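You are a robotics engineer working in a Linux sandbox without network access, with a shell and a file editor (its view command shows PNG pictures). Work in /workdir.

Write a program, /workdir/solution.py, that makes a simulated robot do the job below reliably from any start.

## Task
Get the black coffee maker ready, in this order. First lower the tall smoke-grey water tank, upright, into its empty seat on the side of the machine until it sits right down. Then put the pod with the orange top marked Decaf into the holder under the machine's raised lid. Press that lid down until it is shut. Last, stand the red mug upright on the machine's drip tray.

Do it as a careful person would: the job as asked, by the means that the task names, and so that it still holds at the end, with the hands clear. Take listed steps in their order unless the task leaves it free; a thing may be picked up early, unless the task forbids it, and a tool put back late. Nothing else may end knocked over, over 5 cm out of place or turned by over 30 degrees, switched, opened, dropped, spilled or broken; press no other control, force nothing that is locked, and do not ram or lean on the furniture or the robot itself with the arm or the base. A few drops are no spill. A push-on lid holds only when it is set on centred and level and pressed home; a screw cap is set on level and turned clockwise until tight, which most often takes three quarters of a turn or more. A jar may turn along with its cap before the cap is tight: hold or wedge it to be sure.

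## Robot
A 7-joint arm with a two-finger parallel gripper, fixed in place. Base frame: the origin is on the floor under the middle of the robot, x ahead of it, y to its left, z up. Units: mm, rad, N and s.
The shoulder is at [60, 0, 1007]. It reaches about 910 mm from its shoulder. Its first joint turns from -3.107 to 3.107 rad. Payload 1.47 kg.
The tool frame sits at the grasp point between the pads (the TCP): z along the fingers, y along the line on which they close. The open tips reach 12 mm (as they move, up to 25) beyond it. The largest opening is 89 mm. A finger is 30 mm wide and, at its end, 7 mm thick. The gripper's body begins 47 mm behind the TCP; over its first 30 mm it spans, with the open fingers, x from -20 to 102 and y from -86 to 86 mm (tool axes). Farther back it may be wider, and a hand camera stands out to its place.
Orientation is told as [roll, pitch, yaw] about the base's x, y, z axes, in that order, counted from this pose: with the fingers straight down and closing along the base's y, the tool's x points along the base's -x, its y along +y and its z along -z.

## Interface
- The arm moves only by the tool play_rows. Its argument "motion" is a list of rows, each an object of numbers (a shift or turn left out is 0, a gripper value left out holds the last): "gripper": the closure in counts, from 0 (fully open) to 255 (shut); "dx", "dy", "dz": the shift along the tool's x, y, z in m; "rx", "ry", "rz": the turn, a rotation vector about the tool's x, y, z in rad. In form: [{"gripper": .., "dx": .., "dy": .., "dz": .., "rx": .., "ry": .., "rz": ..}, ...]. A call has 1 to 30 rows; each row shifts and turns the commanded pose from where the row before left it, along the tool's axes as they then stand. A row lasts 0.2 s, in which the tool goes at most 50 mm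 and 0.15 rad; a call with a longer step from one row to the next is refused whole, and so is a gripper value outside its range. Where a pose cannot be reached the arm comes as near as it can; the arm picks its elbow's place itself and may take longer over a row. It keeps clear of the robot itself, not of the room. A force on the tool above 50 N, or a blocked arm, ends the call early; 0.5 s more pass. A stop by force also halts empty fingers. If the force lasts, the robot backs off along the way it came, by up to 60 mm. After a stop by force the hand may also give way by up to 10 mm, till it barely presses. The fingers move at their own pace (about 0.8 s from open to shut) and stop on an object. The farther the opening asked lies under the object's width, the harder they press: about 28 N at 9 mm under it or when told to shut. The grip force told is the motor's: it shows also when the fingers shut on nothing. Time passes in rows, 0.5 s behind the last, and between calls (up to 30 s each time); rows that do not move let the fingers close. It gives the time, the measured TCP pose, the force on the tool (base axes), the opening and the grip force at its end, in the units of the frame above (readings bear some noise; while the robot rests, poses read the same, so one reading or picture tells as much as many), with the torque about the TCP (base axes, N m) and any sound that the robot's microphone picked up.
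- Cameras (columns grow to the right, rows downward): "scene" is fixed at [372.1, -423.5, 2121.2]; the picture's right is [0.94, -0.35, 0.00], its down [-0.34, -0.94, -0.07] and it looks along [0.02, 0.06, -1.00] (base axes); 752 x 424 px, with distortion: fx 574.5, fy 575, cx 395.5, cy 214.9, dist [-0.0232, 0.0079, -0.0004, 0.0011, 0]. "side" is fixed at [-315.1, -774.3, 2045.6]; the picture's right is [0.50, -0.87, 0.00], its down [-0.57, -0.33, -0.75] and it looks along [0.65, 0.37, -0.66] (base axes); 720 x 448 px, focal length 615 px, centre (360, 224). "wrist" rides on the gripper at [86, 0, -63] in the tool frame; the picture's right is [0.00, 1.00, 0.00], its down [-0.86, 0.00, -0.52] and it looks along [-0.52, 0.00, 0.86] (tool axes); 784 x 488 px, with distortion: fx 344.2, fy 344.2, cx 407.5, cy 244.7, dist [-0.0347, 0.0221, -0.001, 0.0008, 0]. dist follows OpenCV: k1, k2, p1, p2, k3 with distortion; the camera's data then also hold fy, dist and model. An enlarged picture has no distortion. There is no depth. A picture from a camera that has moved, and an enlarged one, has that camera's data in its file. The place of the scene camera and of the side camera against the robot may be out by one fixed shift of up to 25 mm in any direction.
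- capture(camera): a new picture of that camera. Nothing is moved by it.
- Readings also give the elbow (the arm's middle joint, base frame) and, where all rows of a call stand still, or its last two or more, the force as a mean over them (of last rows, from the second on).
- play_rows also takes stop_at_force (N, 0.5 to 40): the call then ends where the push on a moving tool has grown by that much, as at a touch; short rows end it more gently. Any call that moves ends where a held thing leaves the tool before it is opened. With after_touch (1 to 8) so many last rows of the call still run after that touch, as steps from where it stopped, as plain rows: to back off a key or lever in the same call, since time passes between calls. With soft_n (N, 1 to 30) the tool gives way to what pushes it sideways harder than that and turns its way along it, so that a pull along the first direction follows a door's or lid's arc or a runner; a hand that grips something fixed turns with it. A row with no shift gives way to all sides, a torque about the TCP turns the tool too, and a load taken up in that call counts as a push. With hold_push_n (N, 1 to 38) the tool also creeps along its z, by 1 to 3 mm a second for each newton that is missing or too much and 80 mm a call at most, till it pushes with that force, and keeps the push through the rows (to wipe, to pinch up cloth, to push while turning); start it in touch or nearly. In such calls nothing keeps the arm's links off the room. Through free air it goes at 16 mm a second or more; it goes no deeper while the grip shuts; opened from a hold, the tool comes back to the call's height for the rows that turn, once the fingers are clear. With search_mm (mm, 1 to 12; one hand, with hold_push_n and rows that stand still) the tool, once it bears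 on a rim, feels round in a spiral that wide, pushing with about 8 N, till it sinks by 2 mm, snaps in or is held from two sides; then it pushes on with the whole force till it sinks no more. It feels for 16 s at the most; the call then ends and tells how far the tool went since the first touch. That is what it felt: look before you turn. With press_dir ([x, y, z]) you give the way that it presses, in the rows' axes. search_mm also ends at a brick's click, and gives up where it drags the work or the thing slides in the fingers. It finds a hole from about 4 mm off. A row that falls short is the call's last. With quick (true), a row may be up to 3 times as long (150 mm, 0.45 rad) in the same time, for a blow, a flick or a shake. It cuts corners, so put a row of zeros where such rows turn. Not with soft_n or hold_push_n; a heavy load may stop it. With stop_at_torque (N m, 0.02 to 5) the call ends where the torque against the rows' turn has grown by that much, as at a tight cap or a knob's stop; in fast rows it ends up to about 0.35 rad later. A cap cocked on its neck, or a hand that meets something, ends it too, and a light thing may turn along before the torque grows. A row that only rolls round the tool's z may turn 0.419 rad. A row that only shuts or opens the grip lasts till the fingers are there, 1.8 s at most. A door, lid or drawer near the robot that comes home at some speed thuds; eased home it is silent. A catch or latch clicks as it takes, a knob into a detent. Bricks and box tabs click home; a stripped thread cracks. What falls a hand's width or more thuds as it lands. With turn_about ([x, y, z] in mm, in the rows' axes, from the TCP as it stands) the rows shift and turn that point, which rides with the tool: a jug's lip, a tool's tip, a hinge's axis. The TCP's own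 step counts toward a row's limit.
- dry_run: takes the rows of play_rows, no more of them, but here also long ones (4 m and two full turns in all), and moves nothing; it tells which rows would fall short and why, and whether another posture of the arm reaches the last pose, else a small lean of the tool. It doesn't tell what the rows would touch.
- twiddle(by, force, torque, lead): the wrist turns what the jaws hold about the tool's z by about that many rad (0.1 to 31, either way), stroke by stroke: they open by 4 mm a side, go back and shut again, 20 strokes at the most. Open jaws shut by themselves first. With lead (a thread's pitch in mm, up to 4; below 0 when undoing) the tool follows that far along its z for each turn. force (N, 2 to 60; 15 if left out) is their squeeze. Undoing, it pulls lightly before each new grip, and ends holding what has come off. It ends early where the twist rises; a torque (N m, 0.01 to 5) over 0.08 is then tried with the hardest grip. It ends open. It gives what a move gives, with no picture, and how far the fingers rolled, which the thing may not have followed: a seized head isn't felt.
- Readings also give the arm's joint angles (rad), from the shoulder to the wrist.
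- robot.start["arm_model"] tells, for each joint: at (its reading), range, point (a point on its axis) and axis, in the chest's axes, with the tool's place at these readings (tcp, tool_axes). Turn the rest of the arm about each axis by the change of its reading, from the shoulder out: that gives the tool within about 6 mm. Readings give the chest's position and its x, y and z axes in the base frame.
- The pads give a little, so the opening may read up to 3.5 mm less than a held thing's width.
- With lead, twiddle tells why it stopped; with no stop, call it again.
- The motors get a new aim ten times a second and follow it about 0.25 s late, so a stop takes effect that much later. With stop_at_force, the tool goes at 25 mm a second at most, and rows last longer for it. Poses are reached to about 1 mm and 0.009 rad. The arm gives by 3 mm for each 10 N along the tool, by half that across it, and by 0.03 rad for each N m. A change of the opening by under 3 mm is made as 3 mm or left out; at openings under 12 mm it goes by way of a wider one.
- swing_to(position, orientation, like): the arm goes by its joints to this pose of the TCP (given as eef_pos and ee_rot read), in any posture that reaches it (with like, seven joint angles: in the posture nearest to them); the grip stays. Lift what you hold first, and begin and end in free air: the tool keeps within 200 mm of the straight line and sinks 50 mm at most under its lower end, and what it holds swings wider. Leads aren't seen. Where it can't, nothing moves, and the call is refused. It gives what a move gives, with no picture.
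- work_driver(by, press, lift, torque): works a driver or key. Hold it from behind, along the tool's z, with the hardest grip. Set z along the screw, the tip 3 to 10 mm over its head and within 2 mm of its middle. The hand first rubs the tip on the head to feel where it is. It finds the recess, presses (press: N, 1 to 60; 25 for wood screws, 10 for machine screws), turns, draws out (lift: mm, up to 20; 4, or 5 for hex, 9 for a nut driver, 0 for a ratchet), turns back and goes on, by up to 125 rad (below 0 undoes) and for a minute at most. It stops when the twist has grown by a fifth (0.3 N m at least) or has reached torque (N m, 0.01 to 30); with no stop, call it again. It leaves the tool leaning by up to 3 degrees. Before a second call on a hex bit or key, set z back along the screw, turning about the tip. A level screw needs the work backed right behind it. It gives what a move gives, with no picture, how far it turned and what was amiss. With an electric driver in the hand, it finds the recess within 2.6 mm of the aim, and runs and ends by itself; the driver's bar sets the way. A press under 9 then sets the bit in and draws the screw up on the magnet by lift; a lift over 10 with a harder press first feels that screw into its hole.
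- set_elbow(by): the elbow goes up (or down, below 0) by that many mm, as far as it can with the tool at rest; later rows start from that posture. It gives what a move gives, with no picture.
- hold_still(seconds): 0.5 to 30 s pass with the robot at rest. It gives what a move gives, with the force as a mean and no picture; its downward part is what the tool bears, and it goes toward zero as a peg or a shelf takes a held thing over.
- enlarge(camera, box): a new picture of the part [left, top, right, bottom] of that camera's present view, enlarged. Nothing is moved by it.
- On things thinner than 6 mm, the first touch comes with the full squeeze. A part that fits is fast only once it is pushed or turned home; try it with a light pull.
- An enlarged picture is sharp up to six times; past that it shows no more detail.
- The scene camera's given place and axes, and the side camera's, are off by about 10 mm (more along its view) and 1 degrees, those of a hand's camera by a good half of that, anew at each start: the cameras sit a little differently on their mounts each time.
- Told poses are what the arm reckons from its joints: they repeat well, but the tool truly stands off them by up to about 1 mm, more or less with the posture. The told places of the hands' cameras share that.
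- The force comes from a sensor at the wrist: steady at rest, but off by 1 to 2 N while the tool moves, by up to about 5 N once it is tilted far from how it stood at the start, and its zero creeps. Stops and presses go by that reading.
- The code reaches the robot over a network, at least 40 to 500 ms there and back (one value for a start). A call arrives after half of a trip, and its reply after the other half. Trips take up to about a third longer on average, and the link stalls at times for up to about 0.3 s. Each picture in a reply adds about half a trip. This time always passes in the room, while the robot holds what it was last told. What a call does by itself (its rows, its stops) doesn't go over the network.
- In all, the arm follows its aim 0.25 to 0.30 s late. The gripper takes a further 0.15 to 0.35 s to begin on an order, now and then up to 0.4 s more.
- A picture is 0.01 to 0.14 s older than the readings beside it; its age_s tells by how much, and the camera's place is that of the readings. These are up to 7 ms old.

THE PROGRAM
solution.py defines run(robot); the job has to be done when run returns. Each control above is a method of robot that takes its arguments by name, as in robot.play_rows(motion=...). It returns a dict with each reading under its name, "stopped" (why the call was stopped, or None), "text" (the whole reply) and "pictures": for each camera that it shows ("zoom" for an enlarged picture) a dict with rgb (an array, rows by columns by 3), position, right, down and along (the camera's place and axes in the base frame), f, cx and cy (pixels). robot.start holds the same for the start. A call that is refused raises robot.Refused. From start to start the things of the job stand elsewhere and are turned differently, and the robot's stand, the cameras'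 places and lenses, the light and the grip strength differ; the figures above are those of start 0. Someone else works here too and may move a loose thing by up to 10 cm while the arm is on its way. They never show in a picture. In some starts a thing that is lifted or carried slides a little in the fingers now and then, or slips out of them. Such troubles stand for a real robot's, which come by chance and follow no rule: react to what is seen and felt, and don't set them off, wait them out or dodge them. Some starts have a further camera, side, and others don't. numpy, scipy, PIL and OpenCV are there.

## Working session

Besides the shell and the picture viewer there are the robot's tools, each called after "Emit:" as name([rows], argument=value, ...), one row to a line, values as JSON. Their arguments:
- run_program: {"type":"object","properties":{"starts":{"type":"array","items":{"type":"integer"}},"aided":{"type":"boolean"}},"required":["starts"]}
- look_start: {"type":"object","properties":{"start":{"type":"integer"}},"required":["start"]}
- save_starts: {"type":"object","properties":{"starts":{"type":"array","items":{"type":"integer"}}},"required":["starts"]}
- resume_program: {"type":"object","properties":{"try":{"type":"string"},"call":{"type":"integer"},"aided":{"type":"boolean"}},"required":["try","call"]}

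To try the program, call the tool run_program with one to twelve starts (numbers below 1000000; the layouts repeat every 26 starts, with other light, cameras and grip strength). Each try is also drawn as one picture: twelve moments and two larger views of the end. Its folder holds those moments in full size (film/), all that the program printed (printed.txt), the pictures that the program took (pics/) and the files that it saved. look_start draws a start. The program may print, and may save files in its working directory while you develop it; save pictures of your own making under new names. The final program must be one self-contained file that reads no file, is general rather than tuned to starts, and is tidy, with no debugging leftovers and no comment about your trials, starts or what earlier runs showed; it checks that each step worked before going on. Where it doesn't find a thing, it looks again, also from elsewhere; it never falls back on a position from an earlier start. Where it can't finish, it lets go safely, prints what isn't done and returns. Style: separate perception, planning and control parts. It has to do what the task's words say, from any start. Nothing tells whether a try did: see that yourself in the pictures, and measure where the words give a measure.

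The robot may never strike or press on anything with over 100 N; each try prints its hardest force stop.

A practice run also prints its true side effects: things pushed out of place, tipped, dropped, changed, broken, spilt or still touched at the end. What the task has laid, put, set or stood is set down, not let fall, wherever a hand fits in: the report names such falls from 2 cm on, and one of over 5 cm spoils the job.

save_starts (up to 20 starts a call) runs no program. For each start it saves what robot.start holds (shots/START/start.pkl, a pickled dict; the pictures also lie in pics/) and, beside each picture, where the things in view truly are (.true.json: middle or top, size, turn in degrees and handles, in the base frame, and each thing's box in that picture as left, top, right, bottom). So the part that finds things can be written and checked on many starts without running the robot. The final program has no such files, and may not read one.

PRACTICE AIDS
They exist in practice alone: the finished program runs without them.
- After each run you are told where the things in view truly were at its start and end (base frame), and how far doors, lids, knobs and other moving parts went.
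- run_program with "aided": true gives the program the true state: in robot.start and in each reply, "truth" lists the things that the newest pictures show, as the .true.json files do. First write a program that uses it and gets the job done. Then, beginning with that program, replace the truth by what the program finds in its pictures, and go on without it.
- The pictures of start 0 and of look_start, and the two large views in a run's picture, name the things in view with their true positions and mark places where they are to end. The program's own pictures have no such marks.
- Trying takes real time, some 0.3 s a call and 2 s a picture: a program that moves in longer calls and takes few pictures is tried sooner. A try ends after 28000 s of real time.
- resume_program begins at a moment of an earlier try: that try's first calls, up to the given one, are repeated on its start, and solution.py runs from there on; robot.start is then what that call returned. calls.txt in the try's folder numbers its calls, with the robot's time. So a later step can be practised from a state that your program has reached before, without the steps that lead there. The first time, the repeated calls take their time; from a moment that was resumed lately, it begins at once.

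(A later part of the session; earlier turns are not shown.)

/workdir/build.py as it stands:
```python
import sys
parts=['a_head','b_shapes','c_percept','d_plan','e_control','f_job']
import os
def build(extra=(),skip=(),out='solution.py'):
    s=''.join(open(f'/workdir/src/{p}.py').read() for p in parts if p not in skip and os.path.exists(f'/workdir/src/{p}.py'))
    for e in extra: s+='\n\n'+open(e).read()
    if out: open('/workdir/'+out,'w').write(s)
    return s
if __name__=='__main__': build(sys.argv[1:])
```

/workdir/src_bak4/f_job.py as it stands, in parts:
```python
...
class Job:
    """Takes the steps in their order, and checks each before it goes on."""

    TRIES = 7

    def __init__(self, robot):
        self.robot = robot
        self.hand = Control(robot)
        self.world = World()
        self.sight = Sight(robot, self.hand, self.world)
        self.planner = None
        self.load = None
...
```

Emit:
resume_program(try="032_start117", call=86)

```text
start 117: the program ran to its end; ended at 457 s after 207 calls; force stops 0; side effects: none; picture: runs/034_start117/film.png
truly, at the start (base frame, mm): water tank middle [270.0, 440.0, 1040.0], turned 0.0 degrees; water tank seat top [262.0, 672.0, 935.0], turned 0.0 degrees; coffee pod middle [645.0, 350.0, 936.0], turned 22.0 degrees; pod holder top [380.0, 515.0, 1130.0], turned 0.0 degrees; pod lid middle [380.0, 537.0, 1240.0], turned to 61.9 degrees (shut 0.0, open 75.0); mug middle [662.0, 468.0, 963.0], turned 7.0 degrees; drip tray top [380.0, 515.0, 935.0], turned 0.0 degrees
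truly, at the end (base frame, mm): water tank middle [261.0, 675.0, 1060.0], turned 1.0 degrees; coffee pod middle [378.0, 522.0, 1151.0], turned 0.0 degrees; pod holder top [380.0, 515.0, 1130.0], turned 0.0 degrees; pod lid middle [380.0, 511.0, 1189.0], turned to -0.0 degrees (shut 0.0, open 75.0); mug middle [397.0, 512.0, 983.0], turned 22.0 degrees; drip tray top [380.0, 515.0, 935.0], turned 0.0 degrees; pod coffee maker middle [341.0, 605.0, 1062.0], turned 0.0 degrees; small cup button middle [345.0, 655.0, 1212.0], slid to -0.0 (shut 0.0, open 2.0); large cup button middle [415.0, 655.0, 1212.0], slid to -0.0 (shut 0.0, open 2.0); coffee pod middle [583.0, 624.0, 940.0], turned -150.0 degrees; coffee drawer middle [458.0, 597.0, 779.0], slid to 0.0 (shut 0.0, open 444.0); coffee maker power button middle [380.0, 715.0, 1212.0], slid to -0.0 (shut 0.0, open 2.0); coffee pod middle [637.0, 624.0, 940.0], turned 90.0 degrees; coffee pod box middle [587.0, 675.0, 1035.0], turned 90.0 degrees; coffee pod middle [583.0, 675.0, 940.0], turned -110.0 degrees; coffee pod middle [637.0, 675.0, 940.0], turned 130.0 degrees
truly, parts that move: pod lid turns from 0 (shut) to 75 (open) degrees: 61.9 at the start, -0 to 61.9 on the way, -0 at the end; large cup button slides from 0 (shut) to 2 (open) mm: -0 at the start, -0 to -0 on the way, -0 at the end; small cup button slides from 0 (shut) to 2 (open) mm: -0 at the start, -0 to -0 on the way, -0 at the end; coffee drawer slides from 0 (shut) to 444 (open) mm: 0 at the start, 0 to 0 on the way, 0 at the end; coffee maker power button slides from 0 (shut) to 2 (open) mm: -0 at the start, -0 to -0 on the way, -0 at the end; chip clip jaw turns from 0 (shut) to 24 (open) degrees: -0 at the start, -0 to -0 on the way, -0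 at the end; radio power button slides from 0 (shut) to 2 (open) mm: -0 at the start, -0 to -0 on the way, -0 at the end; disc tray slides from 0 (shut) to 135 (open) mm: 0 at the start, 0 to 0 on the way, 0 at the end
pod:*ends c13 h90 d44 [ 29.5 -99.1 931.8]
pod:side c18 h-28 d86 [ 109.6 -150.7  931.8]
The pod is 5 mm and 8 degrees off; looking again.
pod:side c15 h12 d84 [ 110.3 -150.2  933.2]
  t251.7 pic25 slid pod [ 1.2  2.9 -0.1] 7.5 at [ 113.5 -152.3  939.8]
The pod has slid in the fingers; looking again.
pod:*side c11 h144 d74 [ 110.9 -150.8  931. ]
pod:side c13 h-1 d80 [ 110.6 -140.4  932.1]
mug:body c6 h68 d8 [264.4 -49.  915. ]
  t439.8 pic56 slid mug [-0.1 -4.4 -2.3] 3.5 at [  -0.1 -130.3  940.6]
The coffee maker is ready.
```

```bash
cd /workdir && sed -i 's/    TRIES = 7/    TRIES = 10/' src/f_job.py && cat fall.sh && bash fall.sh 2>&1 | tail -30 | cut -c1-160; python3 build.py dev.py
```

```text
export OMP_NUM_THREADS=1 OPENBLAS_NUM_THREADS=1
python3 fake.py "range(0,26,2)" > /tmp/fa.txt 2>&1 & python3 fake.py "range(1,26,2)" > /tmp/fb.txt 2>&1; wait
cat /tmp/fa.txt /tmp/fb.txt | grep -v "^press\|is ready" | sed 's/\[[^]]*915\. *\]//g' | awk '/^[0-9]/{print $0 " <- " a; a=""; next}{a=a $0 "|"}' | sort -n | sed "s/(5.9, 'palm t[0-9]* body[^)]*)//"
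0 (5.1, 'palm t73 body lid62 w22 [-150.  147. 1181.]') 107 181 swings 9 <- tank:wall c8 h90 d40|pod:top c11 h81 d18|mug:handle c5 h45 d30|
1 (5.1, 'palm t48 body lid62 w22 [-150.  147. 1181.]') 102 168 swings 10 <- tank:wall c8 h90 d40|pod:top c8 h89 d21|mug:body c6 h75 d8|
2 (5.1, 'palm t44 body lid62 w22 [-150.  147. 1181.]') 115 174 swings 1 <- tank:wall c9 h90 d40|pod:top c7 h82 d21|mug:*brim c8 h60 d12|mug:handle c4 h45 d30|
3 (5.1, 'palm t44 body lid62 w22 [-150.  147. 1181.]') 91 148 swings 0 <- tank:wall c9 h90 d40|pod:top c8 h66 d21|mug:body c6 h79 d8|
4 (5.1, 'palm t50 body lid62 w22 [-150.  147. 1181.]') 118 189 swings 4 <- tank:wall c8 h90 d40|pod:top c7 h79 d21|mug:*bar c15 h3 d25|mug:handle c4 h45 d30|
5 (5.1, 'palm t144 mug lid0 w89 [  87. -140.  971.]') 113 184 swings 0 <- tank:wall c8 h90 d40|pod:top c8 h79 d21|mug:*body c4 h44 d14|mug:body c5 h75 d8|
6 (5.1, 'palm t62 body lid62 w22 [-151.  147. 1181.]') 99 169 swings 0 <- tank:wall c14 h1 d40|pod:top c9 h48 d21|mug:body c6 h67 d8|
7 (5.1, 'palm t62 body lid62 w22 [-150.  147. 1181.]') 101 170 swings 3 <- tank:wall c8 h90 d40|pod:top c8 h88 d21|mug:body c5 h79 d8|
8 (5.1, 'palm t59 body lid62 w22 [-150.  147. 1181.]') 99 163 swings 2 <- tank:wall c8 h90 d40|pod:top c8 h87 d21|mug:handle c5 h62 d30|
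9 (5.1, 'palm t50 body lid62 w22 [-151.  147. 1181.]') 104 166 swings 9 <- tank:wall c14 h90 d40|pod:top c9 h109 d21|mug:handle c5 h80 d30|
10 (5.1, 'palm t52 body lid62 w22 [-150.  147. 1181.]') 95 156 swings 2 <- tank:wall c8 h90 d40|pod:top c8 h83 d21|mug:body c6 h46 d8|
11 (5.1, 'palm t61 body lid62 w22 [-150.  147. 1181.]') 122 196 swings 5 <- tank:wall c8 h90 d40|pod:top c8 h90 d21|mug:*brim c6 h78 d45|mug:handle c5 h60 d30|
12 (5.1, 'palm t47 body lid62 w22 [-150.  147. 1181.]') 92 148 swings 0 <- tank:wall c8 h90 d40|pod:top c8 h80 d18|mug:body c9 h80 d8|
13 (5.1, 'palm t50 body lid62 w22 [-150.  147. 1181.]') 93 157 swings 0 <- tank:wall c8 h90 d40|pod:top c8 h82 d21|mug:body c6 h67 d8|
14 (5.1, 'palm t48 body lid62 w22 [-150.  147. 1181.]') 94 157 swings 2 <- tank:wall c8 h90 d40|pod:top c8 h95 d21|mug:body c6 h105 d8|
15 (5.1, 'palm t50 body lid62 w22 [-150.  147. 1181.]') 129 207 swings 5 <- tank:wall c8 h90 d40|pod:top c8 h64 d21|mug:*brim c9 h70 d25|mug:handle c6 h45 d20|
16 (5.1, 'palm t61 body lid62 w22 [-150.  147. 1181.]') 102 170 swings 5 <- tank:wall c8 h90 d40|pod:top c8 h88 d21|mug:handle c5 h85 d30|
17 (5.1, 'palm t70 body lid62 w22 [-151.  147. 1181.]') 147 236 swings 9 <- tank:wall c11 h-8 d40|pod:*top c5 h41 d65|pod:top c8 h90 d21|mug:*brim c5 h14 d45|mu
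18 (5.1, 'palm t81 body lid62 w22 [-151.  147. 1181.]') 116 195 swings 15 <- tank:wall c20 h-6 d40|pod:top c9 h76 d21|mug:body c6 h67 d8|
19 (5.1, 'palm t50 body lid62 w22 [-150.  147. 1181.]') 113 183 swings 0 <- tank:wall c8 h90 d40|pod:top c8 h70 d21|mug:*brim c10 h29 d12|mug:handle c4 h45 d30|
20 (5.1, 'palm t55 body lid62 w22 [-150.  147. 1181.]') 100 163 swings 4 <- tank:wall c8 h90 d40|pod:top c8 h89 d21|mug:handle c5 h58 d30|
21 (5.1, 'palm t48 body lid62 w22 [-150.  147. 1181.]') 93 159 swings 0 <- tank:wall c8 h90 d40|pod:top c8 h83 d21|mug:body c6 h100 d8|
22 (5.1, 'palm t49 body lid62 w22 [-150.  147. 1181.]') 95 157 swings 0 <- tank:wall c7 h90 d40|pod:top c8 h77 d21|mug:body c5 h69 d8|
23 (5.1, 'palm t44 body lid62 w22 [-150.  147. 1181.]') 134 209 swings 4 <- tank:wall c9 h90 d40|pod:top c14 h39 d21|mug:*brim c12 h43 d12|mug:*brim c6 h90 d45|
24 (5.1, 'palm t58 body lid62 w22 [-150.  147. 1181.]') 103 171 swings 5 <- tank:wall c8 h90 d40|pod:top c8 h83 d21|mug:body c6 h60 d8|
25 (5.1, 'palm t58 body lid62 w22 [-150.  147. 1181.]') 128 203 swings 9 <- tank:wall c8 h90 d40|pod:top c8 h91 d18|mug:*brim c5 h66 d45|mug:handle c5 h75 d30|
```

Emit:
run_program(starts=[121,122,123,124,125,126,127,128,129,130,131,132])

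```text
start 121: the program ran to its end; ended at 314 s after 244 calls; force stops 0; side effects: none; picture: runs/035_start121/film.png
truly, at the start (base frame, mm): water tank middle [440.0, -116.0, 1040.0], turned -143.0 degrees; water tank seat top [590.0, 148.0, 935.0], turned -45.0 degrees; coffee pod middle [767.0, -255.0, 936.0], turned 146.0 degrees; pod holder top [562.0, -46.0, 1130.0], turned -45.0 degrees; pod lid middle [577.0, -31.0, 1240.0], turned to 61.9 degrees (shut 0.0, open 75.0); mug middle [677.0, -362.0, 963.0], turned 119.0 degrees; drip tray top [562.0, -46.0, 935.0], turned -45.0 degrees; small cup button middle [636.0, 78.0, 1212.0], slid to -0.0 (shut 0.0, open 2.0); large cup button middle [686.0, 28.0, 1212.0], slid to -0.0 (shut 0.0, open 2.0); whiskey glass middle [530.0, 398.0, 1260.0], turned -49.0 degrees; pod coffee maker middle [598.0, 46.0, 1062.0], turned -45.0 degrees; coffee maker power button middle [704.0, 95.0, 1212.0], slid to -0.0 (shut 0.0, open 2.0); whiskey glass middle [459.0, 471.0, 1260.0], turned -33.0 degrees
truly, at the end (base frame, mm): water tank middle [590.0, 147.0, 1060.0], turned -45.0 degrees; coffee pod middle [563.0, -45.0, 1151.0], turned 140.0 degrees; pod lid middle [559.0, -49.0, 1189.0], turned to -0.0 degrees (shut 0.0, open 75.0); mug middle [548.0, -62.0, 983.0], turned -134.0 degrees; drip tray top [562.0, -46.0, 935.0], turned -45.0 degrees; pod coffee maker middle [598.0, 46.0, 1062.0], turned -45.0 degrees; large cup button middle [686.0, 28.0, 1212.0], slid to -0.0 (shut 0.0, open 2.0); small cup button middle [636.0, 78.0, 1212.0], slid to -0.0 (shut 0.0, open 2.0); coffee pod middle [783.0, -112.0, 940.0], turned 165.0 degrees; coffee drawer middle [675.0, -43.0, 779.0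], slid to 0.0 (shut 0.0, open 444.0); coffee pod middle [821.0, -151.0, 940.0], turned 45.0 degrees; coffee maker power button middle [704.0, 95.0, 1212.0], slid to -0.0 (shut 0.0, open 2.0); coffee pod box middle [821.0, -79.0, 1035.0], turned 45.0 degrees; coffee pod middle [819.0, -76.0, 940.0], turned -155.0 degrees
truly, parts that move: pod lid turns from 0 (shut) to 75 (open) degrees: 61.9 at the start, -0 to 61.9 on the way, -0 at the end; small cup button slides from 0 (shut) to 2 (open) mm: -0 at the start, -0 to -0 on the way, -0 at the end; large cup button slides from 0 (shut) to 2 (open) mm: -0 at the start, -0 to -0 on the way, -0 at the end; coffee maker power button slides from 0 (shut) to 2 (open) mm: -0 at the start, -0 to -0 on the way, -0 at the end; disc tray slides from 0 (shut) to 135 (open) mm: 0 at the start, 0 to 0 on the way, 0 at the end; radio power button slides from 0 (shut) to 2 (open) mm: -0 at the start, -0 to -0 on the way, -0 at the end; chip clip jaw turns from 0 (shut) to 24 (open) degrees: -0 at the start, -0 to -0 on the way, -0 at the end; disc play button slides from 0 (shut) to 2 (open) mm: -0 at the start, -0 to -0 on the way, -0 at the end
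  swing off [0.67, -0.98, -0.87, 1.77, 0.13, 1.35, -0.8] [0.27, -0.61, -0.89, 1.73, 0.59, 1.51, -1.14] None
  swing off [0.27, -1.02, -0.35, 2.1, -0.1, 1.07, -0.25] [-0.22, -0.91, -0.2, 2.09, 0.36, 1.13, -0.6] None
tank:wall c12 h-7 d40 [ -37.4 -136.3  915. ]
  swing off [0.57, -1.3, -0.67, 1.99, -0.23, 1.33, -0.35] [-0.22, -0.75, -0.62, 1.96, 0.56, 1.46, -1.02] None
  t72.9 pic15 slid tank [-3.9  2.4  0.8] 0.9 at [-125.   -26.   969.8]
pod:*top c5 h60 d65 [292.7  -4.  915. ]
  t111.8 pic23 check_place pod None
The pod is not where it was; looking again.
pod:*top c20 h30 d65 [351.1 -29.9 915. ]
pod:top c8 h105 d21 [-101.  -138.9  915. ]
mug:*brim c5 h35 d45 [ 315.4 -152.6  915. ]
mug:handle c5 h46 d30 [ 239.3 -134.3  915. ]
The coffee maker is ready.

start 122: the program ran to its end; ended at 235 s after 160 calls; force stops 0; side effects: none; picture: runs/035_start122/film.png
truly, at the start (base frame, mm): water tank middle [337.0, 339.0, 1040.0], turned 84.0 degrees; coffee pod middle [713.0, 325.0, 936.0], turned 151.0 degrees; pod holder top [430.0, 465.0, 1130.0], turned 0.0 degrees; pod lid middle [430.0, 487.0, 1240.0], turned to 61.9 degrees (shut 0.0, open 75.0); mug middle [642.0, 458.0, 963.0], turned 37.0 degrees; drip tray top [430.0, 465.0, 935.0], turned 0.0 degrees
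truly, at the end (base frame, mm): water tank middle [314.0, 624.0, 1060.0], turned -180.0 degrees; coffee pod middle [430.0, 467.0, 1151.0], turned 162.0 degrees; pod holder top [430.0, 465.0, 1130.0], turned 0.0 degrees; pod lid middle [430.0, 461.0, 1189.0], turned to -0.0 degrees (shut 0.0, open 75.0); mug middle [445.0, 467.0, 983.0], turned 46.0 degrees; drip tray top [430.0, 465.0, 935.0], turned 0.0 degrees; pod coffee maker middle [391.0, 555.0, 1062.0], turned 0.0 degrees; small cup button middle [395.0, 605.0, 1212.0], slid to -0.0 (shut 0.0, open 2.0); large cup button middle [465.0, 605.0, 1212.0], slid to -0.0 (shut 0.0, open 2.0); coffee pod middle [633.0, 574.0, 940.0], turned -150.0 degrees; coffee drawer middle [508.0, 547.0, 779.0], slid to 0.0 (shut 0.0, open 444.0); coffee maker power button middle [430.0, 665.0, 1212.0], slid to -0.0 (shut 0.0, open 2.0); coffee pod middle [687.0, 574.0, 940.0], turned 90.0 degrees; coffee pod middle [633.0, 625.0, 940.0], turned -110.0 degrees; coffee pod box middle [637.0, 625.0, 1035.0], turned 90.0 degrees; coffee pod middle [687.0, 625.0, 940.0], turned 130.0 degrees
truly, parts that move: pod lid turns from 0 (shut) to 75 (open) degrees: 61.9 at the start, -0 to 61.9 on the way, -0 at the end; large cup button slides from 0 (shut) to 2 (open) mm: -0 at the start, -0 to -0 on the way, -0 at the end; small cup button slides from 0 (shut) to 2 (open) mm: -0 at the start, -0 to -0 on the way, -0 at the end; coffee maker power button slides from 0 (shut) to 2 (open) mm: -0 at the start, -0 to -0 on the way, -0 at the end; radio power button slides from 0 (shut) to 2 (open) mm: -0 at the start, -0 to -0 on the way, -0 at the end; disc play button slides from 0 (shut) to 2 (open) mm: -0 at the start, -0 to -0 on the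 way, -0 at the end; disc tray slides from 0 (shut) to 135 (open) mm: 0 at the start, 0 to 0 on the way, 0 at the end; chip clip jaw turns from 0 (shut) to 24 (open) degrees: -0 at the start, -0 to -0 on the way, -0 at the end
  swing off [0.37, -1.03, 0.18, 2.38, 0.77, 0.78, -0.66] [1.8, -0.74, -0.31, 1.88, 2.33, -0.98, -2.55] None
tank:wall c18 h-6 d40 [ -92.9 -126.9  915. ]
pod:top c8 h75 d21 [ 284.7 -139.9  915. ]
mug:body c6 h66 d8 [196.7 -18.1 915. ]
The coffee maker is ready.

start 123: the program ran to its end; ended at 257 s after 181 calls; force stops 0; side effects: none; picture: runs/035_start123/film.png
truly, at the start (base frame, mm): water tank middle [420.0, 290.0, 1040.0], turned 0.0 degrees; water tank seat top [412.0, 522.0, 935.0], turned 0.0 degrees; coffee pod middle [721.0, 289.0, 936.0], turned -80.0 degrees; pod holder top [530.0, 365.0, 1130.0], turned 0.0 degrees; pod lid middle [530.0, 387.0, 1240.0], turned to 61.9 degrees (shut 0.0, open 75.0); mug middle [905.0, 218.0, 963.0], turned 164.0 degrees; drip tray top [530.0, 365.0, 935.0], turned 0.0 degrees
truly, at the end (base frame, mm): water tank middle [413.0, 522.0, 1060.0], turned 0.0 degrees; coffee pod middle [530.0, 366.0, 1151.0], turned -64.0 degrees; pod lid middle [530.0, 361.0, 1189.0], turned to -0.0 degrees (shut 0.0, open 75.0); mug middle [520.0, 345.0, 983.0], turned -120.0 degrees; drip tray top [530.0, 365.0, 935.0], turned 0.0 degrees; pod coffee maker middle [491.0, 455.0, 1062.0], turned 0.0 degrees; small cup button middle [495.0, 505.0, 1212.0], slid to -0.0 (shut 0.0, open 2.0); large cup button middle [565.0, 505.0, 1212.0], slid to -0.0 (shut 0.0, open 2.0); coffee maker power button middle [530.0, 565.0, 1212.0], slid to -0.0 (shut 0.0, open 2.0); coffee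 drawer middle [608.0, 447.0, 779.0], slid to 0.0 (shut 0.0, open 444.0)
truly, parts that move: pod lid turns from 0 (shut) to 75 (open) degrees: 61.9 at the start, -0 to 61.9 on the way, -0 at the end; large cup button slides from 0 (shut) to 2 (open) mm: -0 at the start, -0 to -0 on the way, -0 at the end; small cup button slides from 0 (shut) to 2 (open) mm: -0 at the start, -0 to -0 on the way, -0 at the end; coffee maker power button slides from 0 (shut) to 2 (open) mm: -0 at the start, -0 to -0 on the way, -0 at the end; disc tray slides from 0 (shut) to 135 (open) mm: 0 at the start, 0 to 0 on the way, 0 at the end; radio power button slides from 0 (shut) to 2 (open) mm: -0 at the start, -0 to -0 on the way, -0 at the end; chip clip jaw turns from 0 (shut) to 24 (open) degrees: -0 at the start, -0 to -0 on the way, -0 at the end; coffee drawer slides from 0 (shut) to 444 (open) mm: 0 at the start, 0 to 0 on the way, 0 at the end
tank:wall c8 h90 d40 [-108.8  -75.2  915. ]
pod:top c8 h75 d21 [190.9 -75.1 915. ]
mug:*brim c10 h27 d12 [ 393.2 -151.8  915. ]
mug:handle c4 h48 d30 [  90.  -136.6  915. ]
  t210.0 pic45 check_place mug None
  t210.0 pic45 update mug None
The mug is not where it was; looking again.
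mug:handle c4 h48 d30 [171.6 -96.4 915. ]
The coffee maker is ready.

start 124: the program ran to its end; ended at 234 s after 147 calls; force stops 0; side effects: none; picture: runs/035_start124/film.png
truly, at the start (base frame, mm): water tank middle [490.0, -320.0, 1040.0], turned -90.0 degrees; water tank seat top [722.0, -312.0, 935.0], turned -90.0 degrees; coffee pod middle [408.0, -527.0, 936.0], turned 14.0 degrees; pod holder top [565.0, -430.0, 1130.0], turned -90.0 degrees; pod lid middle [587.0, -430.0, 1240.0], turned to 61.9 degrees (shut 0.0, open 75.0); mug middle [438.0, -785.0, 963.0], turned 148.0 degrees; drip tray top [565.0, -430.0, 935.0], turned -90.0 degrees
truly, at the end (base frame, mm): water tank middle [723.0, -312.0, 1060.0], turned -91.0 degrees; coffee pod middle [566.0, -430.0, 1151.0], turned 13.0 degrees; pod holder top [565.0, -430.0, 1130.0], turned -90.0 degrees; pod lid middle [561.0, -430.0, 1189.0], turned to -0.0 degrees (shut 0.0, open 75.0); mug middle [544.0, -433.0, 983.0], turned -166.0 degrees; drip tray top [565.0, -430.0, 935.0], turned -90.0 degrees; pod coffee maker middle [655.0, -391.0, 1062.0], turned -90.0 degrees; coffee pod middle [674.0, -633.0, 940.0], turned 120.0 degrees; large cup button middle [705.0, -465.0, 1212.0], slid to -0.0 (shut 0.0, open 2.0); small cup button middle [705.0, -395.0, 1212.0], slid to -0.0 (shut 0.0, open 2.0); coffee pod middle [674.0, -687.0, 940.0], turned 0.0 degrees; coffee drawer middle [647.0, -508.0, 779.0], slid to 0.0 (shut 0.0, open 444.0); coffee pod box middle [725.0, -637.0, 1035.0], turned 0.0 degrees; coffee pod middle [725.0, -633.0, 940.0], turned 160.0 degrees; coffee maker power button middle [765.0, -430.0, 1212.0], slid to -0.0 (shut 0.0, open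 2.0); coffee pod middle [725.0, -687.0, 940.0], turned 40.0 degrees
truly, parts that move: pod lid turns from 0 (shut) to 75 (open) degrees: 61.9 at the start, -0 to 61.9 on the way, -0 at the end; small cup button slides from 0 (shut) to 2 (open) mm: -0 at the start, -0 to -0 on the way, -0 at the end; large cup button slides from 0 (shut) to 2 (open) mm: -0 at the start, -0 to -0 on the way, -0 at the end; coffee maker power button slides from 0 (shut) to 2 (open) mm: -0 at the start, -0 to -0 on the way, -0 at the end; disc tray slides from 0 (shut) to 135 (open) mm: 0 at the start, 0 to 0 on the way, 0 at the end; radio power button slides from 0 (shut) to 2 (open) mm: -0 at the start, -0 to -0 on the way, -0 at the end; coffee drawer slides from 0 (shut) to 444 (open) mm: 0 at the start, 0 to 0 on the way, 0 at the end; chip clip jaw turns from 0 (shut) to 24 (open) degrees: -0 at the start, -0 to -0 on the way, -0 at the end
tank:wall c8 h90 d40 [-108.6  -75.3  915. ]
pod:top c8 h90 d21 [  97.9 -156.2  915. ]
mug:handle c5 h60 d30 [ 367.1 -108.6  915. ]
The coffee maker is ready.

start 125: the program ran to its end; ended at 244 s after 140 calls; force stops 0; side effects: none; picture: runs/035_start125/film.png
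truly, at the start (base frame, mm): water tank middle [270.0, 540.0, 1040.0], turned 0.0 degrees; water tank seat top [262.0, 772.0, 935.0], turned 0.0 degrees; coffee pod middle [534.0, 501.0, 936.0], turned -172.0 degrees; pod holder top [380.0, 615.0, 1130.0], turned 0.0 degrees; pod lid middle [380.0, 637.0, 1240.0], turned to 61.9 degrees (shut 0.0, open 75.0); mug middle [657.0, 487.0, 963.0], turned 160.0 degrees; drip tray top [380.0, 615.0, 935.0], turned 0.0 degrees
truly, at the end (base frame, mm): water tank middle [262.0, 774.0, 1060.0], turned 0.0 degrees; coffee pod middle [380.0, 615.0, 1151.0], turned -170.0 degrees; pod holder top [380.0, 615.0, 1130.0], turned 0.0 degrees; pod lid middle [380.0, 611.0, 1189.0], turned to -0.0 degrees (shut 0.0, open 75.0); mug middle [362.0, 608.0, 983.0], turned 166.0 degrees; drip tray top [380.0, 615.0, 935.0], turned 0.0 degrees; pod coffee maker middle [340.0, 705.0, 1062.0], turned 0.0 degrees; large cup button middle [415.0, 755.0, 1212.0], slid to -0.0 (shut 0.0, open 2.0); coffee pod middle [583.0, 724.0, 940.0], turned -150.0 degrees; small cup button middle [345.0, 755.0, 1212.0], slid to -0.0 (shut 0.0, open 2.0); coffee pod middle [637.0, 724.0, 940.0], turned 90.0 degrees; coffee drawer middle [458.0, 697.0, 779.0], slid to 0.0 (shut 0.0, open 444.0); coffee pod box middle [587.0, 775.0, 1035.0], turned 90.0 degrees; coffee pod middle [583.0, 775.0, 940.0], turned -110.0 degrees; coffee maker power button middle [380.0, 815.0, 1212.0], slid to -0.0 (shut 0.0, open 2.0); coffee pod middle [637.0, 775.0, 940.0], turned 130.0 degrees
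truly, parts that move: pod lid turns from 0 (shut) to 75 (open) degrees: 61.9 at the start, -0 to 61.9 on the way, -0 at the end; large cup button slides from 0 (shut) to 2 (open) mm: -0 at the start, -0 to -0 on the way, -0 at the end; small cup button slides from 0 (shut) to 2 (open) mm: -0 at the start, -0 to -0 on the way, -0 at the end; coffee maker power button slides from 0 (shut) to 2 (open) mm: -0 at the start, -0 to -0 on the way, -0 at the end; disc tray slides from 0 (shut) to 135 (open) mm: 0 at the start, 0 to 0 on the way, 0 at the end; radio power button slides from 0 (shut) to 2 (open) mm: -0 at the start, -0 to -0 on the way, -0 at the end; disc play button slides from 0 (shut) to 2 (open) mm: -0 at the start, -0 to -0 on the way, -0 at the end; coffee drawer slides from 0 (shut) to 444 (open) mm: 0 at the start, 0 to 0 on the way, 0 at the end
tank:wall c8 h90 d40 [-110.2  -75.3  915. ]
pod:top c8 h90 d21 [ 154.1 -113.8  915. ]
mug:body c6 h100 d8 [ 293.9 -133.8  915. ]
The coffee maker is ready.

start 126: the program ran to its end; ended at 198 s after 141 calls; force stops 0; side effects: none; picture: runs/035_start126/film.png
truly, at the start (base frame, mm): water tank middle [502.0, -21.0, 1040.0], turned -45.0 degrees; water tank seat top [660.0, 148.0, 935.0], turned -45.0 degrees; coffee pod middle [585.0, -184.0, 936.0], turned -28.0 degrees; pod holder top [633.0, -46.0, 1130.0], turned -45.0 degrees; pod lid middle [648.0, -31.0, 1240.0], turned to 61.9 degrees (shut 0.0, open 75.0); mug middle [782.0, -295.0, 963.0], turned -6.0 degrees; drip tray top [633.0, -46.0, 935.0], turned -45.0 degrees; small cup button middle [707.0, 78.0, 1212.0], slid to -0.0 (shut 0.0, open 2.0); large cup button middle [757.0, 28.0, 1212.0], slid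 to -0.0 (shut 0.0, open 2.0); pod coffee maker middle [669.0, 46.0, 1062.0], turned -45.0 degrees
truly, at the end (base frame, mm): water tank middle [662.0, 147.0, 1060.0], turned -45.0 degrees; water tank seat top [660.0, 148.0, 935.0], turned -45.0 degrees; coffee pod middle [637.0, -43.0, 1151.0], turned -27.0 degrees; pod holder top [633.0, -46.0, 1130.0], turned -45.0 degrees; pod lid middle [630.0, -49.0, 1189.0], turned to -0.0 degrees (shut 0.0, open 75.0); mug middle [643.0, -55.0, 983.0], turned 3.0 degrees; drip tray top [633.0, -46.0, 935.0], turned -45.0 degrees; pod coffee maker middle [669.0, 46.0, 1062.0], turned -45.0 degrees; small cup button middle [707.0, 78.0, 1212.0], slid to -0.0 (shut 0.0, open 2.0); large cup button middle [757.0, 28.0, 1212.0], slid to -0.0 (shut 0.0, open 2.0); coffee pod middle [853.0, -112.0, 940.0], turned 165.0 degrees; coffee drawer middle [746.0, -43.0, 779.0], slid to 0.0 (shut 0.0, open 444.0); coffee maker power button middle [774.0, 95.0, 1212.0], slid to -0.0 (shut 0.0, open 2.0); coffee pod middle [892.0, -151.0, 940.0], turned 45.0 degrees; coffee pod middle [890.0, -76.0, 940.0], turned -155.0 degrees; coffee pod box middle [892.0, -79.0, 1035.0], turned 45.0 degrees
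truly, parts that move: pod lid turns from 0 (shut) to 75 (open) degrees: 61.9 at the start, -0 to 61.9 on the way, -0 at the end; small cup button slides from 0 (shut) to 2 (open) mm: -0 at the start, -0 to -0 on the way, -0 at the end; large cup button slides from 0 (shut) to 2 (open) mm: -0 at the start, -0 to -0 on the way, -0 at the end; coffee maker power button slides from 0 (shut) to 2 (open) mm: -0 at the start, -0 to -0 on the way, -0 at the end; disc tray slides from 0 (shut) to 135 (open) mm: 0 at the start, 0 to 0 on the way, 0 at the end; radio power button slides from 0 (shut) to 2 (open) mm: -0 at the start, -0 to -0 on the way, -0 at the end; coffee drawer slides from 0 (shut) to 444 (open) mm: 0 at the start, 0 to 0 on the way, 0 at the end; disc play button slides from 0 (shut) to 2 (open) mm: -0 at the start, -0 to -0 on the way, -0 at the end
tank:wall c7 h90 d40 [-110.8  -74.5  915. ]
pod:top c8 h90 d21 [  63.9 -131.6  915. ]
  squeeze 25.7 44.4
mug:body c5 h66 d8 [265.6 -79.2 915. ]
The coffee maker is ready.

start 127: the program ran to its end; ended at 302 s after 221 calls; force stops 0; side effects: none; picture: runs/035_start127/film.png
truly, at the start (base frame, mm): water tank middle [163.0, 502.0, 1040.0], turned 45.0 degrees; water tank seat top [-7.0, 660.0, 935.0], turned 45.0 degrees; coffee pod middle [364.0, 797.0, 936.0], turned -81.0 degrees; pod holder top [187.0, 633.0, 1130.0], turned 45.0 degrees; pod lid middle [172.0, 648.0, 1240.0], turned to 61.9 degrees (shut 0.0, open 75.0); mug middle [487.0, 762.0, 963.0], turned -32.0 degrees; drip tray top [187.0, 633.0, 935.0], turned 45.0 degrees
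truly, at the end (base frame, mm): water tank middle [-9.0, 662.0, 1060.0], turned 45.0 degrees; coffee pod middle [184.0, 638.0, 1151.0], turned -13.0 degrees; pod holder top [187.0, 633.0, 1130.0], turned 45.0 degrees; pod lid middle [190.0, 630.0, 1189.0], turned to -0.0 degrees (shut 0.0, open 75.0); mug middle [206.0, 640.0, 983.0], turned 55.0 degrees; drip tray top [187.0, 633.0, 935.0], turned 45.0 degrees; pod coffee maker middle [96.0, 669.0, 1062.0], turned 45.0 degrees; small cup button middle [64.0, 707.0, 1212.0], slid to -0.0 (shut 0.0, open 2.0); large cup button middle [113.0, 757.0, 1212.0], slid to -0.0 (shut 0.0, open 2.0); coffee drawer middle [184.0, 746.0, 779.0], slid to 0.0 (shut 0.0, open 444.0); coffee maker power button middle [46.0, 774.0, 1212.0], slid to -0.0 (shut 0.0, open 2.0); coffee pod middle [218.0, 890.0, 940.0], turned -65.0 degrees; coffee pod box middle [220.0, 892.0, 1035.0], turned 135.0 degrees; coffee pod middle [256.0, 928.0, 940.0], turned 175.0 degrees; coffee pod middle [182.0, 926.0, 940.0], turned -25.0 degrees
truly, parts that move: pod lid turns from 0 (shut) to 75 (open) degrees: 61.9 at the start, -0 to 61.9 on the way, -0 at the end; large cup button slides from 0 (shut) to 2 (open) mm: -0 at the start, -0 to -0 on the way, -0 at the end; small cup button slides from 0 (shut) to 2 (open) mm: -0 at the start, -0 to -0 on the way, -0 at the end; coffee maker power button slides from 0 (shut) to 2 (open) mm: -0 at the start, -0 to -0 on the way, -0 at the end; disc tray slides from 0 (shut) to 135 (open) mm: 0 at the start, 0 to 0 on the way, 0 at the end; radio power button slides from 0 (shut) to 2 (open) mm: -0 at the start, -0 to -0 on the way, -0 at the end; coffee drawer slides from 0 (shut) to 444 (open) mm: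 0 at the start, 0 to 0 on the way, 0 at the end; chip clip jaw turns from 0 (shut) to 24 (open) degrees: -0 at the start, -0 to -0 on the way, -0 at the end
tank:wall c9 h90 d40 [-109.6  -75.4  915. ]
pod:top c13 h30 d21 [240.6  -9.  915. ]
  t100.5 pic25 slid pod [ 0.5  3.7 -6.5] 0.1 at [   0.8 -100.4 1158.6]
The pod has slid in the fingers; looking again.
pod:top c8 h90 d21 [   0.7 -105.9  915. ]
mug:*brim c12 h46 d12 [ 298.3 -104.   915. ]
mug:body c12 h-2 d8 [  88.1 -136.6  915. ]
The coffee maker is ready.

start 128: the program ran to its end; ended at 208 s after 155 calls; force stops 0; side effects: none; picture: runs/035_start128/film.png
truly, at the start (base frame, mm): water tank middle [440.0, -270.0, 1040.0], turned -90.0 degrees; water tank seat top [672.0, -262.0, 935.0], turned -90.0 degrees; coffee pod middle [350.0, -597.0, 936.0], turned -52.0 degrees; pod holder top [515.0, -380.0, 1130.0], turned -90.0 degrees; pod lid middle [537.0, -380.0, 1240.0], turned to 61.9 degrees (shut 0.0, open 75.0); mug middle [506.0, -565.0, 963.0], turned -75.0 degrees; drip tray top [515.0, -380.0, 935.0], turned -90.0 degrees
truly, at the end (base frame, mm): water tank middle [671.0, -259.0, 1060.0], turned -89.0 degrees; coffee pod middle [518.0, -383.0, 1151.0], turned -37.0 degrees; pod holder top [515.0, -380.0, 1130.0], turned -90.0 degrees; pod lid middle [511.0, -380.0, 1189.0], turned to -0.0 degrees (shut 0.0, open 75.0); mug middle [513.0, -396.0, 983.0], turned -59.0 degrees; drip tray top [515.0, -380.0, 935.0], turned -90.0 degrees; pod coffee maker middle [605.0, -341.0, 1062.0], turned -90.0 degrees; small cup button middle [655.0, -345.0, 1212.0], slid to -0.0 (shut 0.0, open 2.0); large cup button middle [655.0, -415.0, 1212.0], slid to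 -0.0 (shut 0.0, open 2.0); coffee drawer middle [597.0, -458.0, 779.0], slid to 0.0 (shut 0.0, open 444.0); coffee maker power button middle [715.0, -380.0, 1212.0], slid to -0.0 (shut 0.0, open 2.0); coffee pod middle [675.0, -583.0, 940.0], turned 160.0 degrees; coffee pod box middle [675.0, -587.0, 1035.0], turned 0.0 degrees; coffee pod middle [675.0, -637.0, 940.0], turned 40.0 degrees; coffee pod middle [726.0, -583.0, 940.0], turned -160.0 degrees
truly, parts that move: pod lid turns from 0 (shut) to 75 (open) degrees: 61.9 at the start, -0 to 61.9 on the way, -0 at the end; small cup button slides from 0 (shut) to 2 (open) mm: -0 at the start, -0 to -0 on the way, -0 at the end; large cup button slides from 0 (shut) to 2 (open) mm: -0 at the start, -0 to -0 on the way, -0 at the end; coffee maker power button slides from 0 (shut) to 2 (open) mm: -0 at the start, -0 to -0 on the way, -0 at the end; disc tray slides from 0 (shut) to 135 (open) mm: 0 at the start, 0 to 0 on the way, 0 at the end; radio power button slides from 0 (shut) to 2 (open) mm: -0 at the start, -0 to -0 on the way, -0 at the end; chip clip jaw turns from 0 (shut) to 24 (open) degrees: -0 at the start, -0 to -0 on the way, -0 at the end; coffee drawer slides from 0 (shut) to 444 (open) mm: 0 at the start, 0 to 0 on the way, 0 at the end
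tank:wall c7 h90 d40 [-111.5  -74.3  915. ]
pod:top c8 h75 d21 [ 215.5 -168.4  915. ]
  squeeze 27.1 44.4
mug:body c6 h59 d8 [166.1 -16.6 915. ]
The coffee maker is ready.

start 129: the program ran to its end; ended at 231 s after 179 calls; force stops 0; side effects: none; picture: runs/035_start129/film.png
truly, at the start (base frame, mm): water tank middle [540.0, -270.0, 1040.0], turned -90.0 degrees; water tank seat top [772.0, -262.0, 935.0], turned -90.0 degrees; coffee pod middle [497.0, -384.0, 936.0], turned -44.0 degrees; pod holder top [615.0, -380.0, 1130.0], turned -90.0 degrees; pod lid middle [637.0, -380.0, 1240.0], turned to 61.9 degrees (shut 0.0, open 75.0); mug middle [577.0, -599.0, 963.0], turned -159.0 degrees; drip tray top [615.0, -380.0, 935.0], turned -90.0 degrees
truly, at the end (base frame, mm): water tank middle [772.0, -262.0, 1060.0], turned -90.0 degrees; coffee pod middle [617.0, -381.0, 1151.0], turned -44.0 degrees; pod holder top [615.0, -380.0, 1130.0], turned -90.0 degrees; pod lid middle [611.0, -380.0, 1189.0], turned to -0.0 degrees (shut 0.0, open 75.0); mug middle [593.0, -381.0, 983.0], turned -179.0 degrees; drip tray top [615.0, -380.0, 935.0], turned -90.0 degrees; pod coffee maker middle [705.0, -341.0, 1062.0], turned -90.0 degrees; large cup button middle [755.0, -415.0, 1212.0], slid to -0.0 (shut 0.0, open 2.0); small cup button middle [755.0, -345.0, 1212.0], slid to -0.0 (shut 0.0, open 2.0); coffee drawer middle [697.0, -458.0, 779.0], slid to 0.0 (shut 0.0, open 444.0); coffee pod middle [724.0, -637.0, 940.0], turned 0.0 degrees; coffee maker power button middle [815.0, -380.0, 1212.0], slid to -0.0 (shut 0.0, open 2.0); coffee pod box middle [775.0, -587.0, 1035.0], turned 0.0 degrees; coffee pod middle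 [775.0, -583.0, 940.0], turned 160.0 degrees
truly, parts that move: pod lid turns from 0 (shut) to 75 (open) degrees: 61.9 at the start, -0 to 61.9 on the way, -0 at the end; large cup button slides from 0 (shut) to 2 (open) mm: -0 at the start, -0 to -0 on the way, -0 at the end; small cup button slides from 0 (shut) to 2 (open) mm: -0 at the start, -0 to -0 on the way, -0 at the end; coffee maker power button slides from 0 (shut) to 2 (open) mm: -0 at the start, -0 to -0 on the way, -0 at the end; disc tray slides from 0 (shut) to 135 (open) mm: 0 at the start, 0 to 0 on the way, 0 at the end; radio power button slides from 0 (shut) to 2 (open) mm: -0 at the start, -0 to -0 on the way, -0 at the end; coffee drawer slides from 0 (shut) to 444 (open) mm: 0 at the start, 0 to 0 on the way, 0 at the end; disc play button slides from 0 (shut) to 2 (open) mm: -0 at the start, -0 to -0 on the way, -0 at the end
tank:wall c8 h90 d40 [-111.7  -74.3  915. ]
pod:top c8 h90 d18 [   3.1 -118.5  915. ]
mug:*brim c5 h67 d45 [210.5 -22.  915. ]
mug:handle c4 h76 d30 [  90.7 -135.8  915. ]
The coffee maker is ready.

start 130: the program ran to its end; ended at 281 s after 203 calls; force stops 0; side effects: none; picture: runs/035_start130/film.png
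truly, at the start (base frame, mm): water tank middle [490.0, -220.0, 1040.0], turned -90.0 degrees; water tank seat top [722.0, -212.0, 935.0], turned -90.0 degrees; coffee pod middle [460.0, -657.0, 936.0], turned 126.0 degrees; pod holder top [565.0, -330.0, 1130.0], turned -90.0 degrees; pod lid middle [587.0, -330.0, 1240.0], turned to 61.9 degrees (shut 0.0, open 75.0); mug middle [448.0, -528.0, 963.0], turned 135.0 degrees; drip tray top [565.0, -330.0, 935.0], turned -90.0 degrees
truly, at the end (base frame, mm): water tank middle [721.0, -212.0, 1060.0], turned -90.0 degrees; coffee pod middle [569.0, -329.0, 1151.0], turned 127.0 degrees; pod holder top [565.0, -330.0, 1130.0], turned -90.0 degrees; pod lid middle [561.0, -330.0, 1189.0], turned to -0.0 degrees (shut 0.0, open 75.0); mug middle [543.0, -325.0, 983.0], turned 164.0 degrees; drip tray top [565.0, -330.0, 935.0], turned -90.0 degrees; pod coffee maker middle [655.0, -291.0, 1062.0], turned -90.0 degrees; small cup button middle [705.0, -295.0, 1212.0], slid to -0.0 (shut 0.0, open 2.0); large cup button middle [705.0, -365.0, 1212.0], slid to -0.0 (shut 0.0, open 2.0); coffee pod middle [674.0, -533.0, 940.0], turned 120.0 degrees; coffee drawer middle [647.0, -408.0, 779.0], slid to 0.0 (shut 0.0, open 444.0); coffee maker power button middle [765.0, -330.0, 1212.0], slid to -0.0 (shut 0.0, open 2.0)
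truly, parts that move: pod lid turns from 0 (shut) to 75 (open) degrees: 61.9 at the start, -0 to 61.9 on the way, -0 at the end; large cup button slides from 0 (shut) to 2 (open) mm: -0 at the start, -0 to -0 on the way, -0 at the end; small cup button slides from 0 (shut) to 2 (open) mm: -0 at the start, -0 to -0 on the way, -0 at the end; coffee maker power button slides from 0 (shut) to 2 (open) mm: -0 at the start, -0 to -0 on the way, -0 at the end; left dish cabinet door turns from 0 (shut) to 100 (open) degrees: 0 at the start, 0 to 0 on the way, 0 at the end; disc tray slides from 0 (shut) to 135 (open) mm: 0 at the start, 0 to 0 on the way, 0 at the end; radio power button slides from 0 (shut) to 2 (open) mm: -0 at the start, -0 to -0 on the way, -0 at the end; chip clip jaw turns from 0 (shut) to 24 (open) degrees: -0 at the start, -0 to -0 on the way, -0 at the end
tank:wall c8 h90 d40 [-109.6  -74.6  915. ]
pod:top c11 h90 d21 [ 326.3 -103.9  915. ]
mug:handle c5 h46 d20 [ 211.2 -102.8  915. ]
  t184.4 pic34 check_place mug None
  t184.4 pic34 update mug None
The mug is not where it was; looking again.
mug:handle c5 h48 d20 [292.9 -73.3 915. ]
  t220.1 pic43 slid mug [  1.6   2.4 -11.2] 1.5 at [   2.6 -132.4  916.3]
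The mug has slid in the fingers; looking again.
mug:handle c4 h76 d30 [   2.2 -132.   915. ]
The coffee maker is ready.

start 131: the program ran to its end; ended at 195 s after 141 calls; force stops 0; side effects: none; picture: runs/035_start131/film.png
truly, at the start (base frame, mm): water tank middle [220.0, 390.0, 1040.0], turned 0.0 degrees; water tank seat top [212.0, 622.0, 935.0], turned 0.0 degrees; coffee pod middle [326.0, 350.0, 936.0], turned 14.0 degrees; pod lid middle [330.0, 487.0, 1240.0], turned to 61.9 degrees (shut 0.0, open 75.0); mug middle [661.0, 367.0, 963.0], turned 105.0 degrees; drip tray top [330.0, 465.0, 935.0], turned 0.0 degrees
truly, at the end (base frame, mm): water tank middle [212.0, 623.0, 1060.0], turned 0.0 degrees; water tank seat top [212.0, 622.0, 935.0], turned 0.0 degrees; coffee pod middle [329.0, 466.0, 1151.0], turned 15.0 degrees; pod holder top [330.0, 465.0, 1130.0], turned 0.0 degrees; pod lid middle [330.0, 461.0, 1189.0], turned to -0.0 degrees (shut 0.0, open 75.0); mug middle [316.0, 466.0, 983.0], turned 138.0 degrees; drip tray top [330.0, 465.0, 935.0], turned 0.0 degrees; pod coffee maker middle [291.0, 555.0, 1062.0], turned 0.0 degrees; large cup button middle [365.0, 605.0, 1212.0], slid to -0.0 (shut 0.0, open 2.0); coffee pod middle [533.0, 574.0, 940.0], turned -150.0 degrees; small cup button middle [295.0, 605.0, 1212.0], slid to -0.0 (shut 0.0, open 2.0); coffee pod middle [587.0, 574.0, 940.0], turned 90.0 degrees; coffee drawer middle [408.0, 547.0, 779.0], slid to 0.0 (shut 0.0, open 444.0); coffee pod box middle [537.0, 625.0, 1035.0], turned 90.0 degrees; coffee pod middle [533.0, 625.0, 940.0], turned -110.0 degrees; coffee maker power button middle [330.0, 665.0, 1212.0], slid to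 -0.0 (shut 0.0, open 2.0)
truly, parts that move: pod lid turns from 0 (shut) to 75 (open) degrees: 61.9 at the start, -0 to 61.9 on the way, -0 at the end; large cup button slides from 0 (shut) to 2 (open) mm: -0 at the start, -0 to -0 on the way, -0 at the end; small cup button slides from 0 (shut) to 2 (open) mm: -0 at the start, -0 to -0 on the way, -0 at the end; coffee maker power button slides from 0 (shut) to 2 (open) mm: -0 at the start, -0 to -0 on the way, -0 at the end; disc tray slides from 0 (shut) to 135 (open) mm: 0 at the start, 0 to 0 on the way, 0 at the end; radio power button slides from 0 (shut) to 2 (open) mm: -0 at the start, -0 to -0 on the way, -0 at the end; coffee drawer slides from 0 (shut) to 444 (open) mm: 0 at the start, 0 to 0 on the way, 0 at the end; disc play button slides from 0 (shut) to 2 (open) mm: -0 at the start, -0 to -0 on the way, -0 at the end
tank:wall c7 h90 d40 [-110.7  -74.5  915. ]
pod:top c8 h90 d21 [  -4.1 -114.9  915. ]
mug:body c6 h72 d8 [ 336.5 -115.5  915. ]
The coffee maker is ready.

start 132: the program ran to its end; ended at 259 s after 177 calls; force stops 0; side effects: none; picture: runs/035_start132/film.png
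truly, at the start (base frame, mm): water tank middle [163.0, 502.0, 1040.0], turned 45.0 degrees; water tank seat top [-7.0, 660.0, 935.0], turned 45.0 degrees; coffee pod middle [293.0, 505.0, 936.0], turned -173.0 degrees; pod holder top [187.0, 633.0, 1130.0], turned 45.0 degrees; pod lid middle [172.0, 648.0, 1240.0], turned to 61.9 degrees (shut 0.0, open 75.0); mug middle [338.0, 797.0, 963.0], turned -120.0 degrees; drip tray top [187.0, 633.0, 935.0], turned 45.0 degrees
truly, at the end (base frame, mm): water tank middle [-8.0, 661.0, 1060.0], turned 45.0 degrees; water tank seat top [-7.0, 660.0, 935.0], turned 45.0 degrees; coffee pod middle [186.0, 636.0, 1151.0], turned -168.0 degrees; pod holder top [187.0, 633.0, 1130.0], turned 45.0 degrees; pod lid middle [190.0, 630.0, 1189.0], turned to -0.0 degrees (shut 0.0, open 75.0); mug middle [195.0, 613.0, 983.0], turned -75.0 degrees; drip tray top [187.0, 633.0, 935.0], turned 45.0 degrees; pod coffee maker middle [96.0, 669.0, 1062.0], turned 45.0 degrees; small cup button middle [64.0, 707.0, 1212.0], slid to -0.0 (shut 0.0, open 2.0); large cup button middle [113.0, 757.0, 1212.0], slid to -0.0 (shut 0.0, open 2.0); coffee maker power button middle [46.0, 774.0, 1212.0], slid to -0.0 (shut 0.0, open 2.0); coffee drawer middle [184.0, 746.0, 779.0], slid to 0.0 (shut 0.0, open 444.0)
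truly, parts that move: pod lid turns from 0 (shut) to 75 (open) degrees: 61.9 at the start, -0 to 61.9 on the way, -0 at the end; large cup button slides from 0 (shut) to 2 (open) mm: -0 at the start, -0 to -0 on the way, -0 at the end; small cup button slides from 0 (shut) to 2 (open) mm: -0 at the start, -0 to -0 on the way, -0 at the end; coffee maker power button slides from 0 (shut) to 2 (open) mm: -0 at the start, -0 to -0 on the way, -0 at the end; disc tray slides from 0 (shut) to 135 (open) mm: 0 at the start, 0 to 0 on the way, 0 at the end; coffee drawer slides from 0 (shut) to 444 (open) mm: 0 at the start, 0 to 0 on the way, 0 at the end; radio power button slides from 0 (shut) to 2 (open) mm: -0 at the start, -0 to -0 on the way, -0 at the end; disc play button slides from 0 (shut) to 2 (open) mm: -0 at the start, -0 to -0 on the way, -0 at the end
tank:wall c8 h90 d40 [-110.3  -75.2  915. ]
pod:top c7 h90 d21 [ -16.1 -165.5  915. ]
mug:*brim c8 h57 d12 [239.9  13.4 915. ]
mug:handle c4 h48 d30 [  89.7 -134.4  915. ]
The coffee maker is ready.
```

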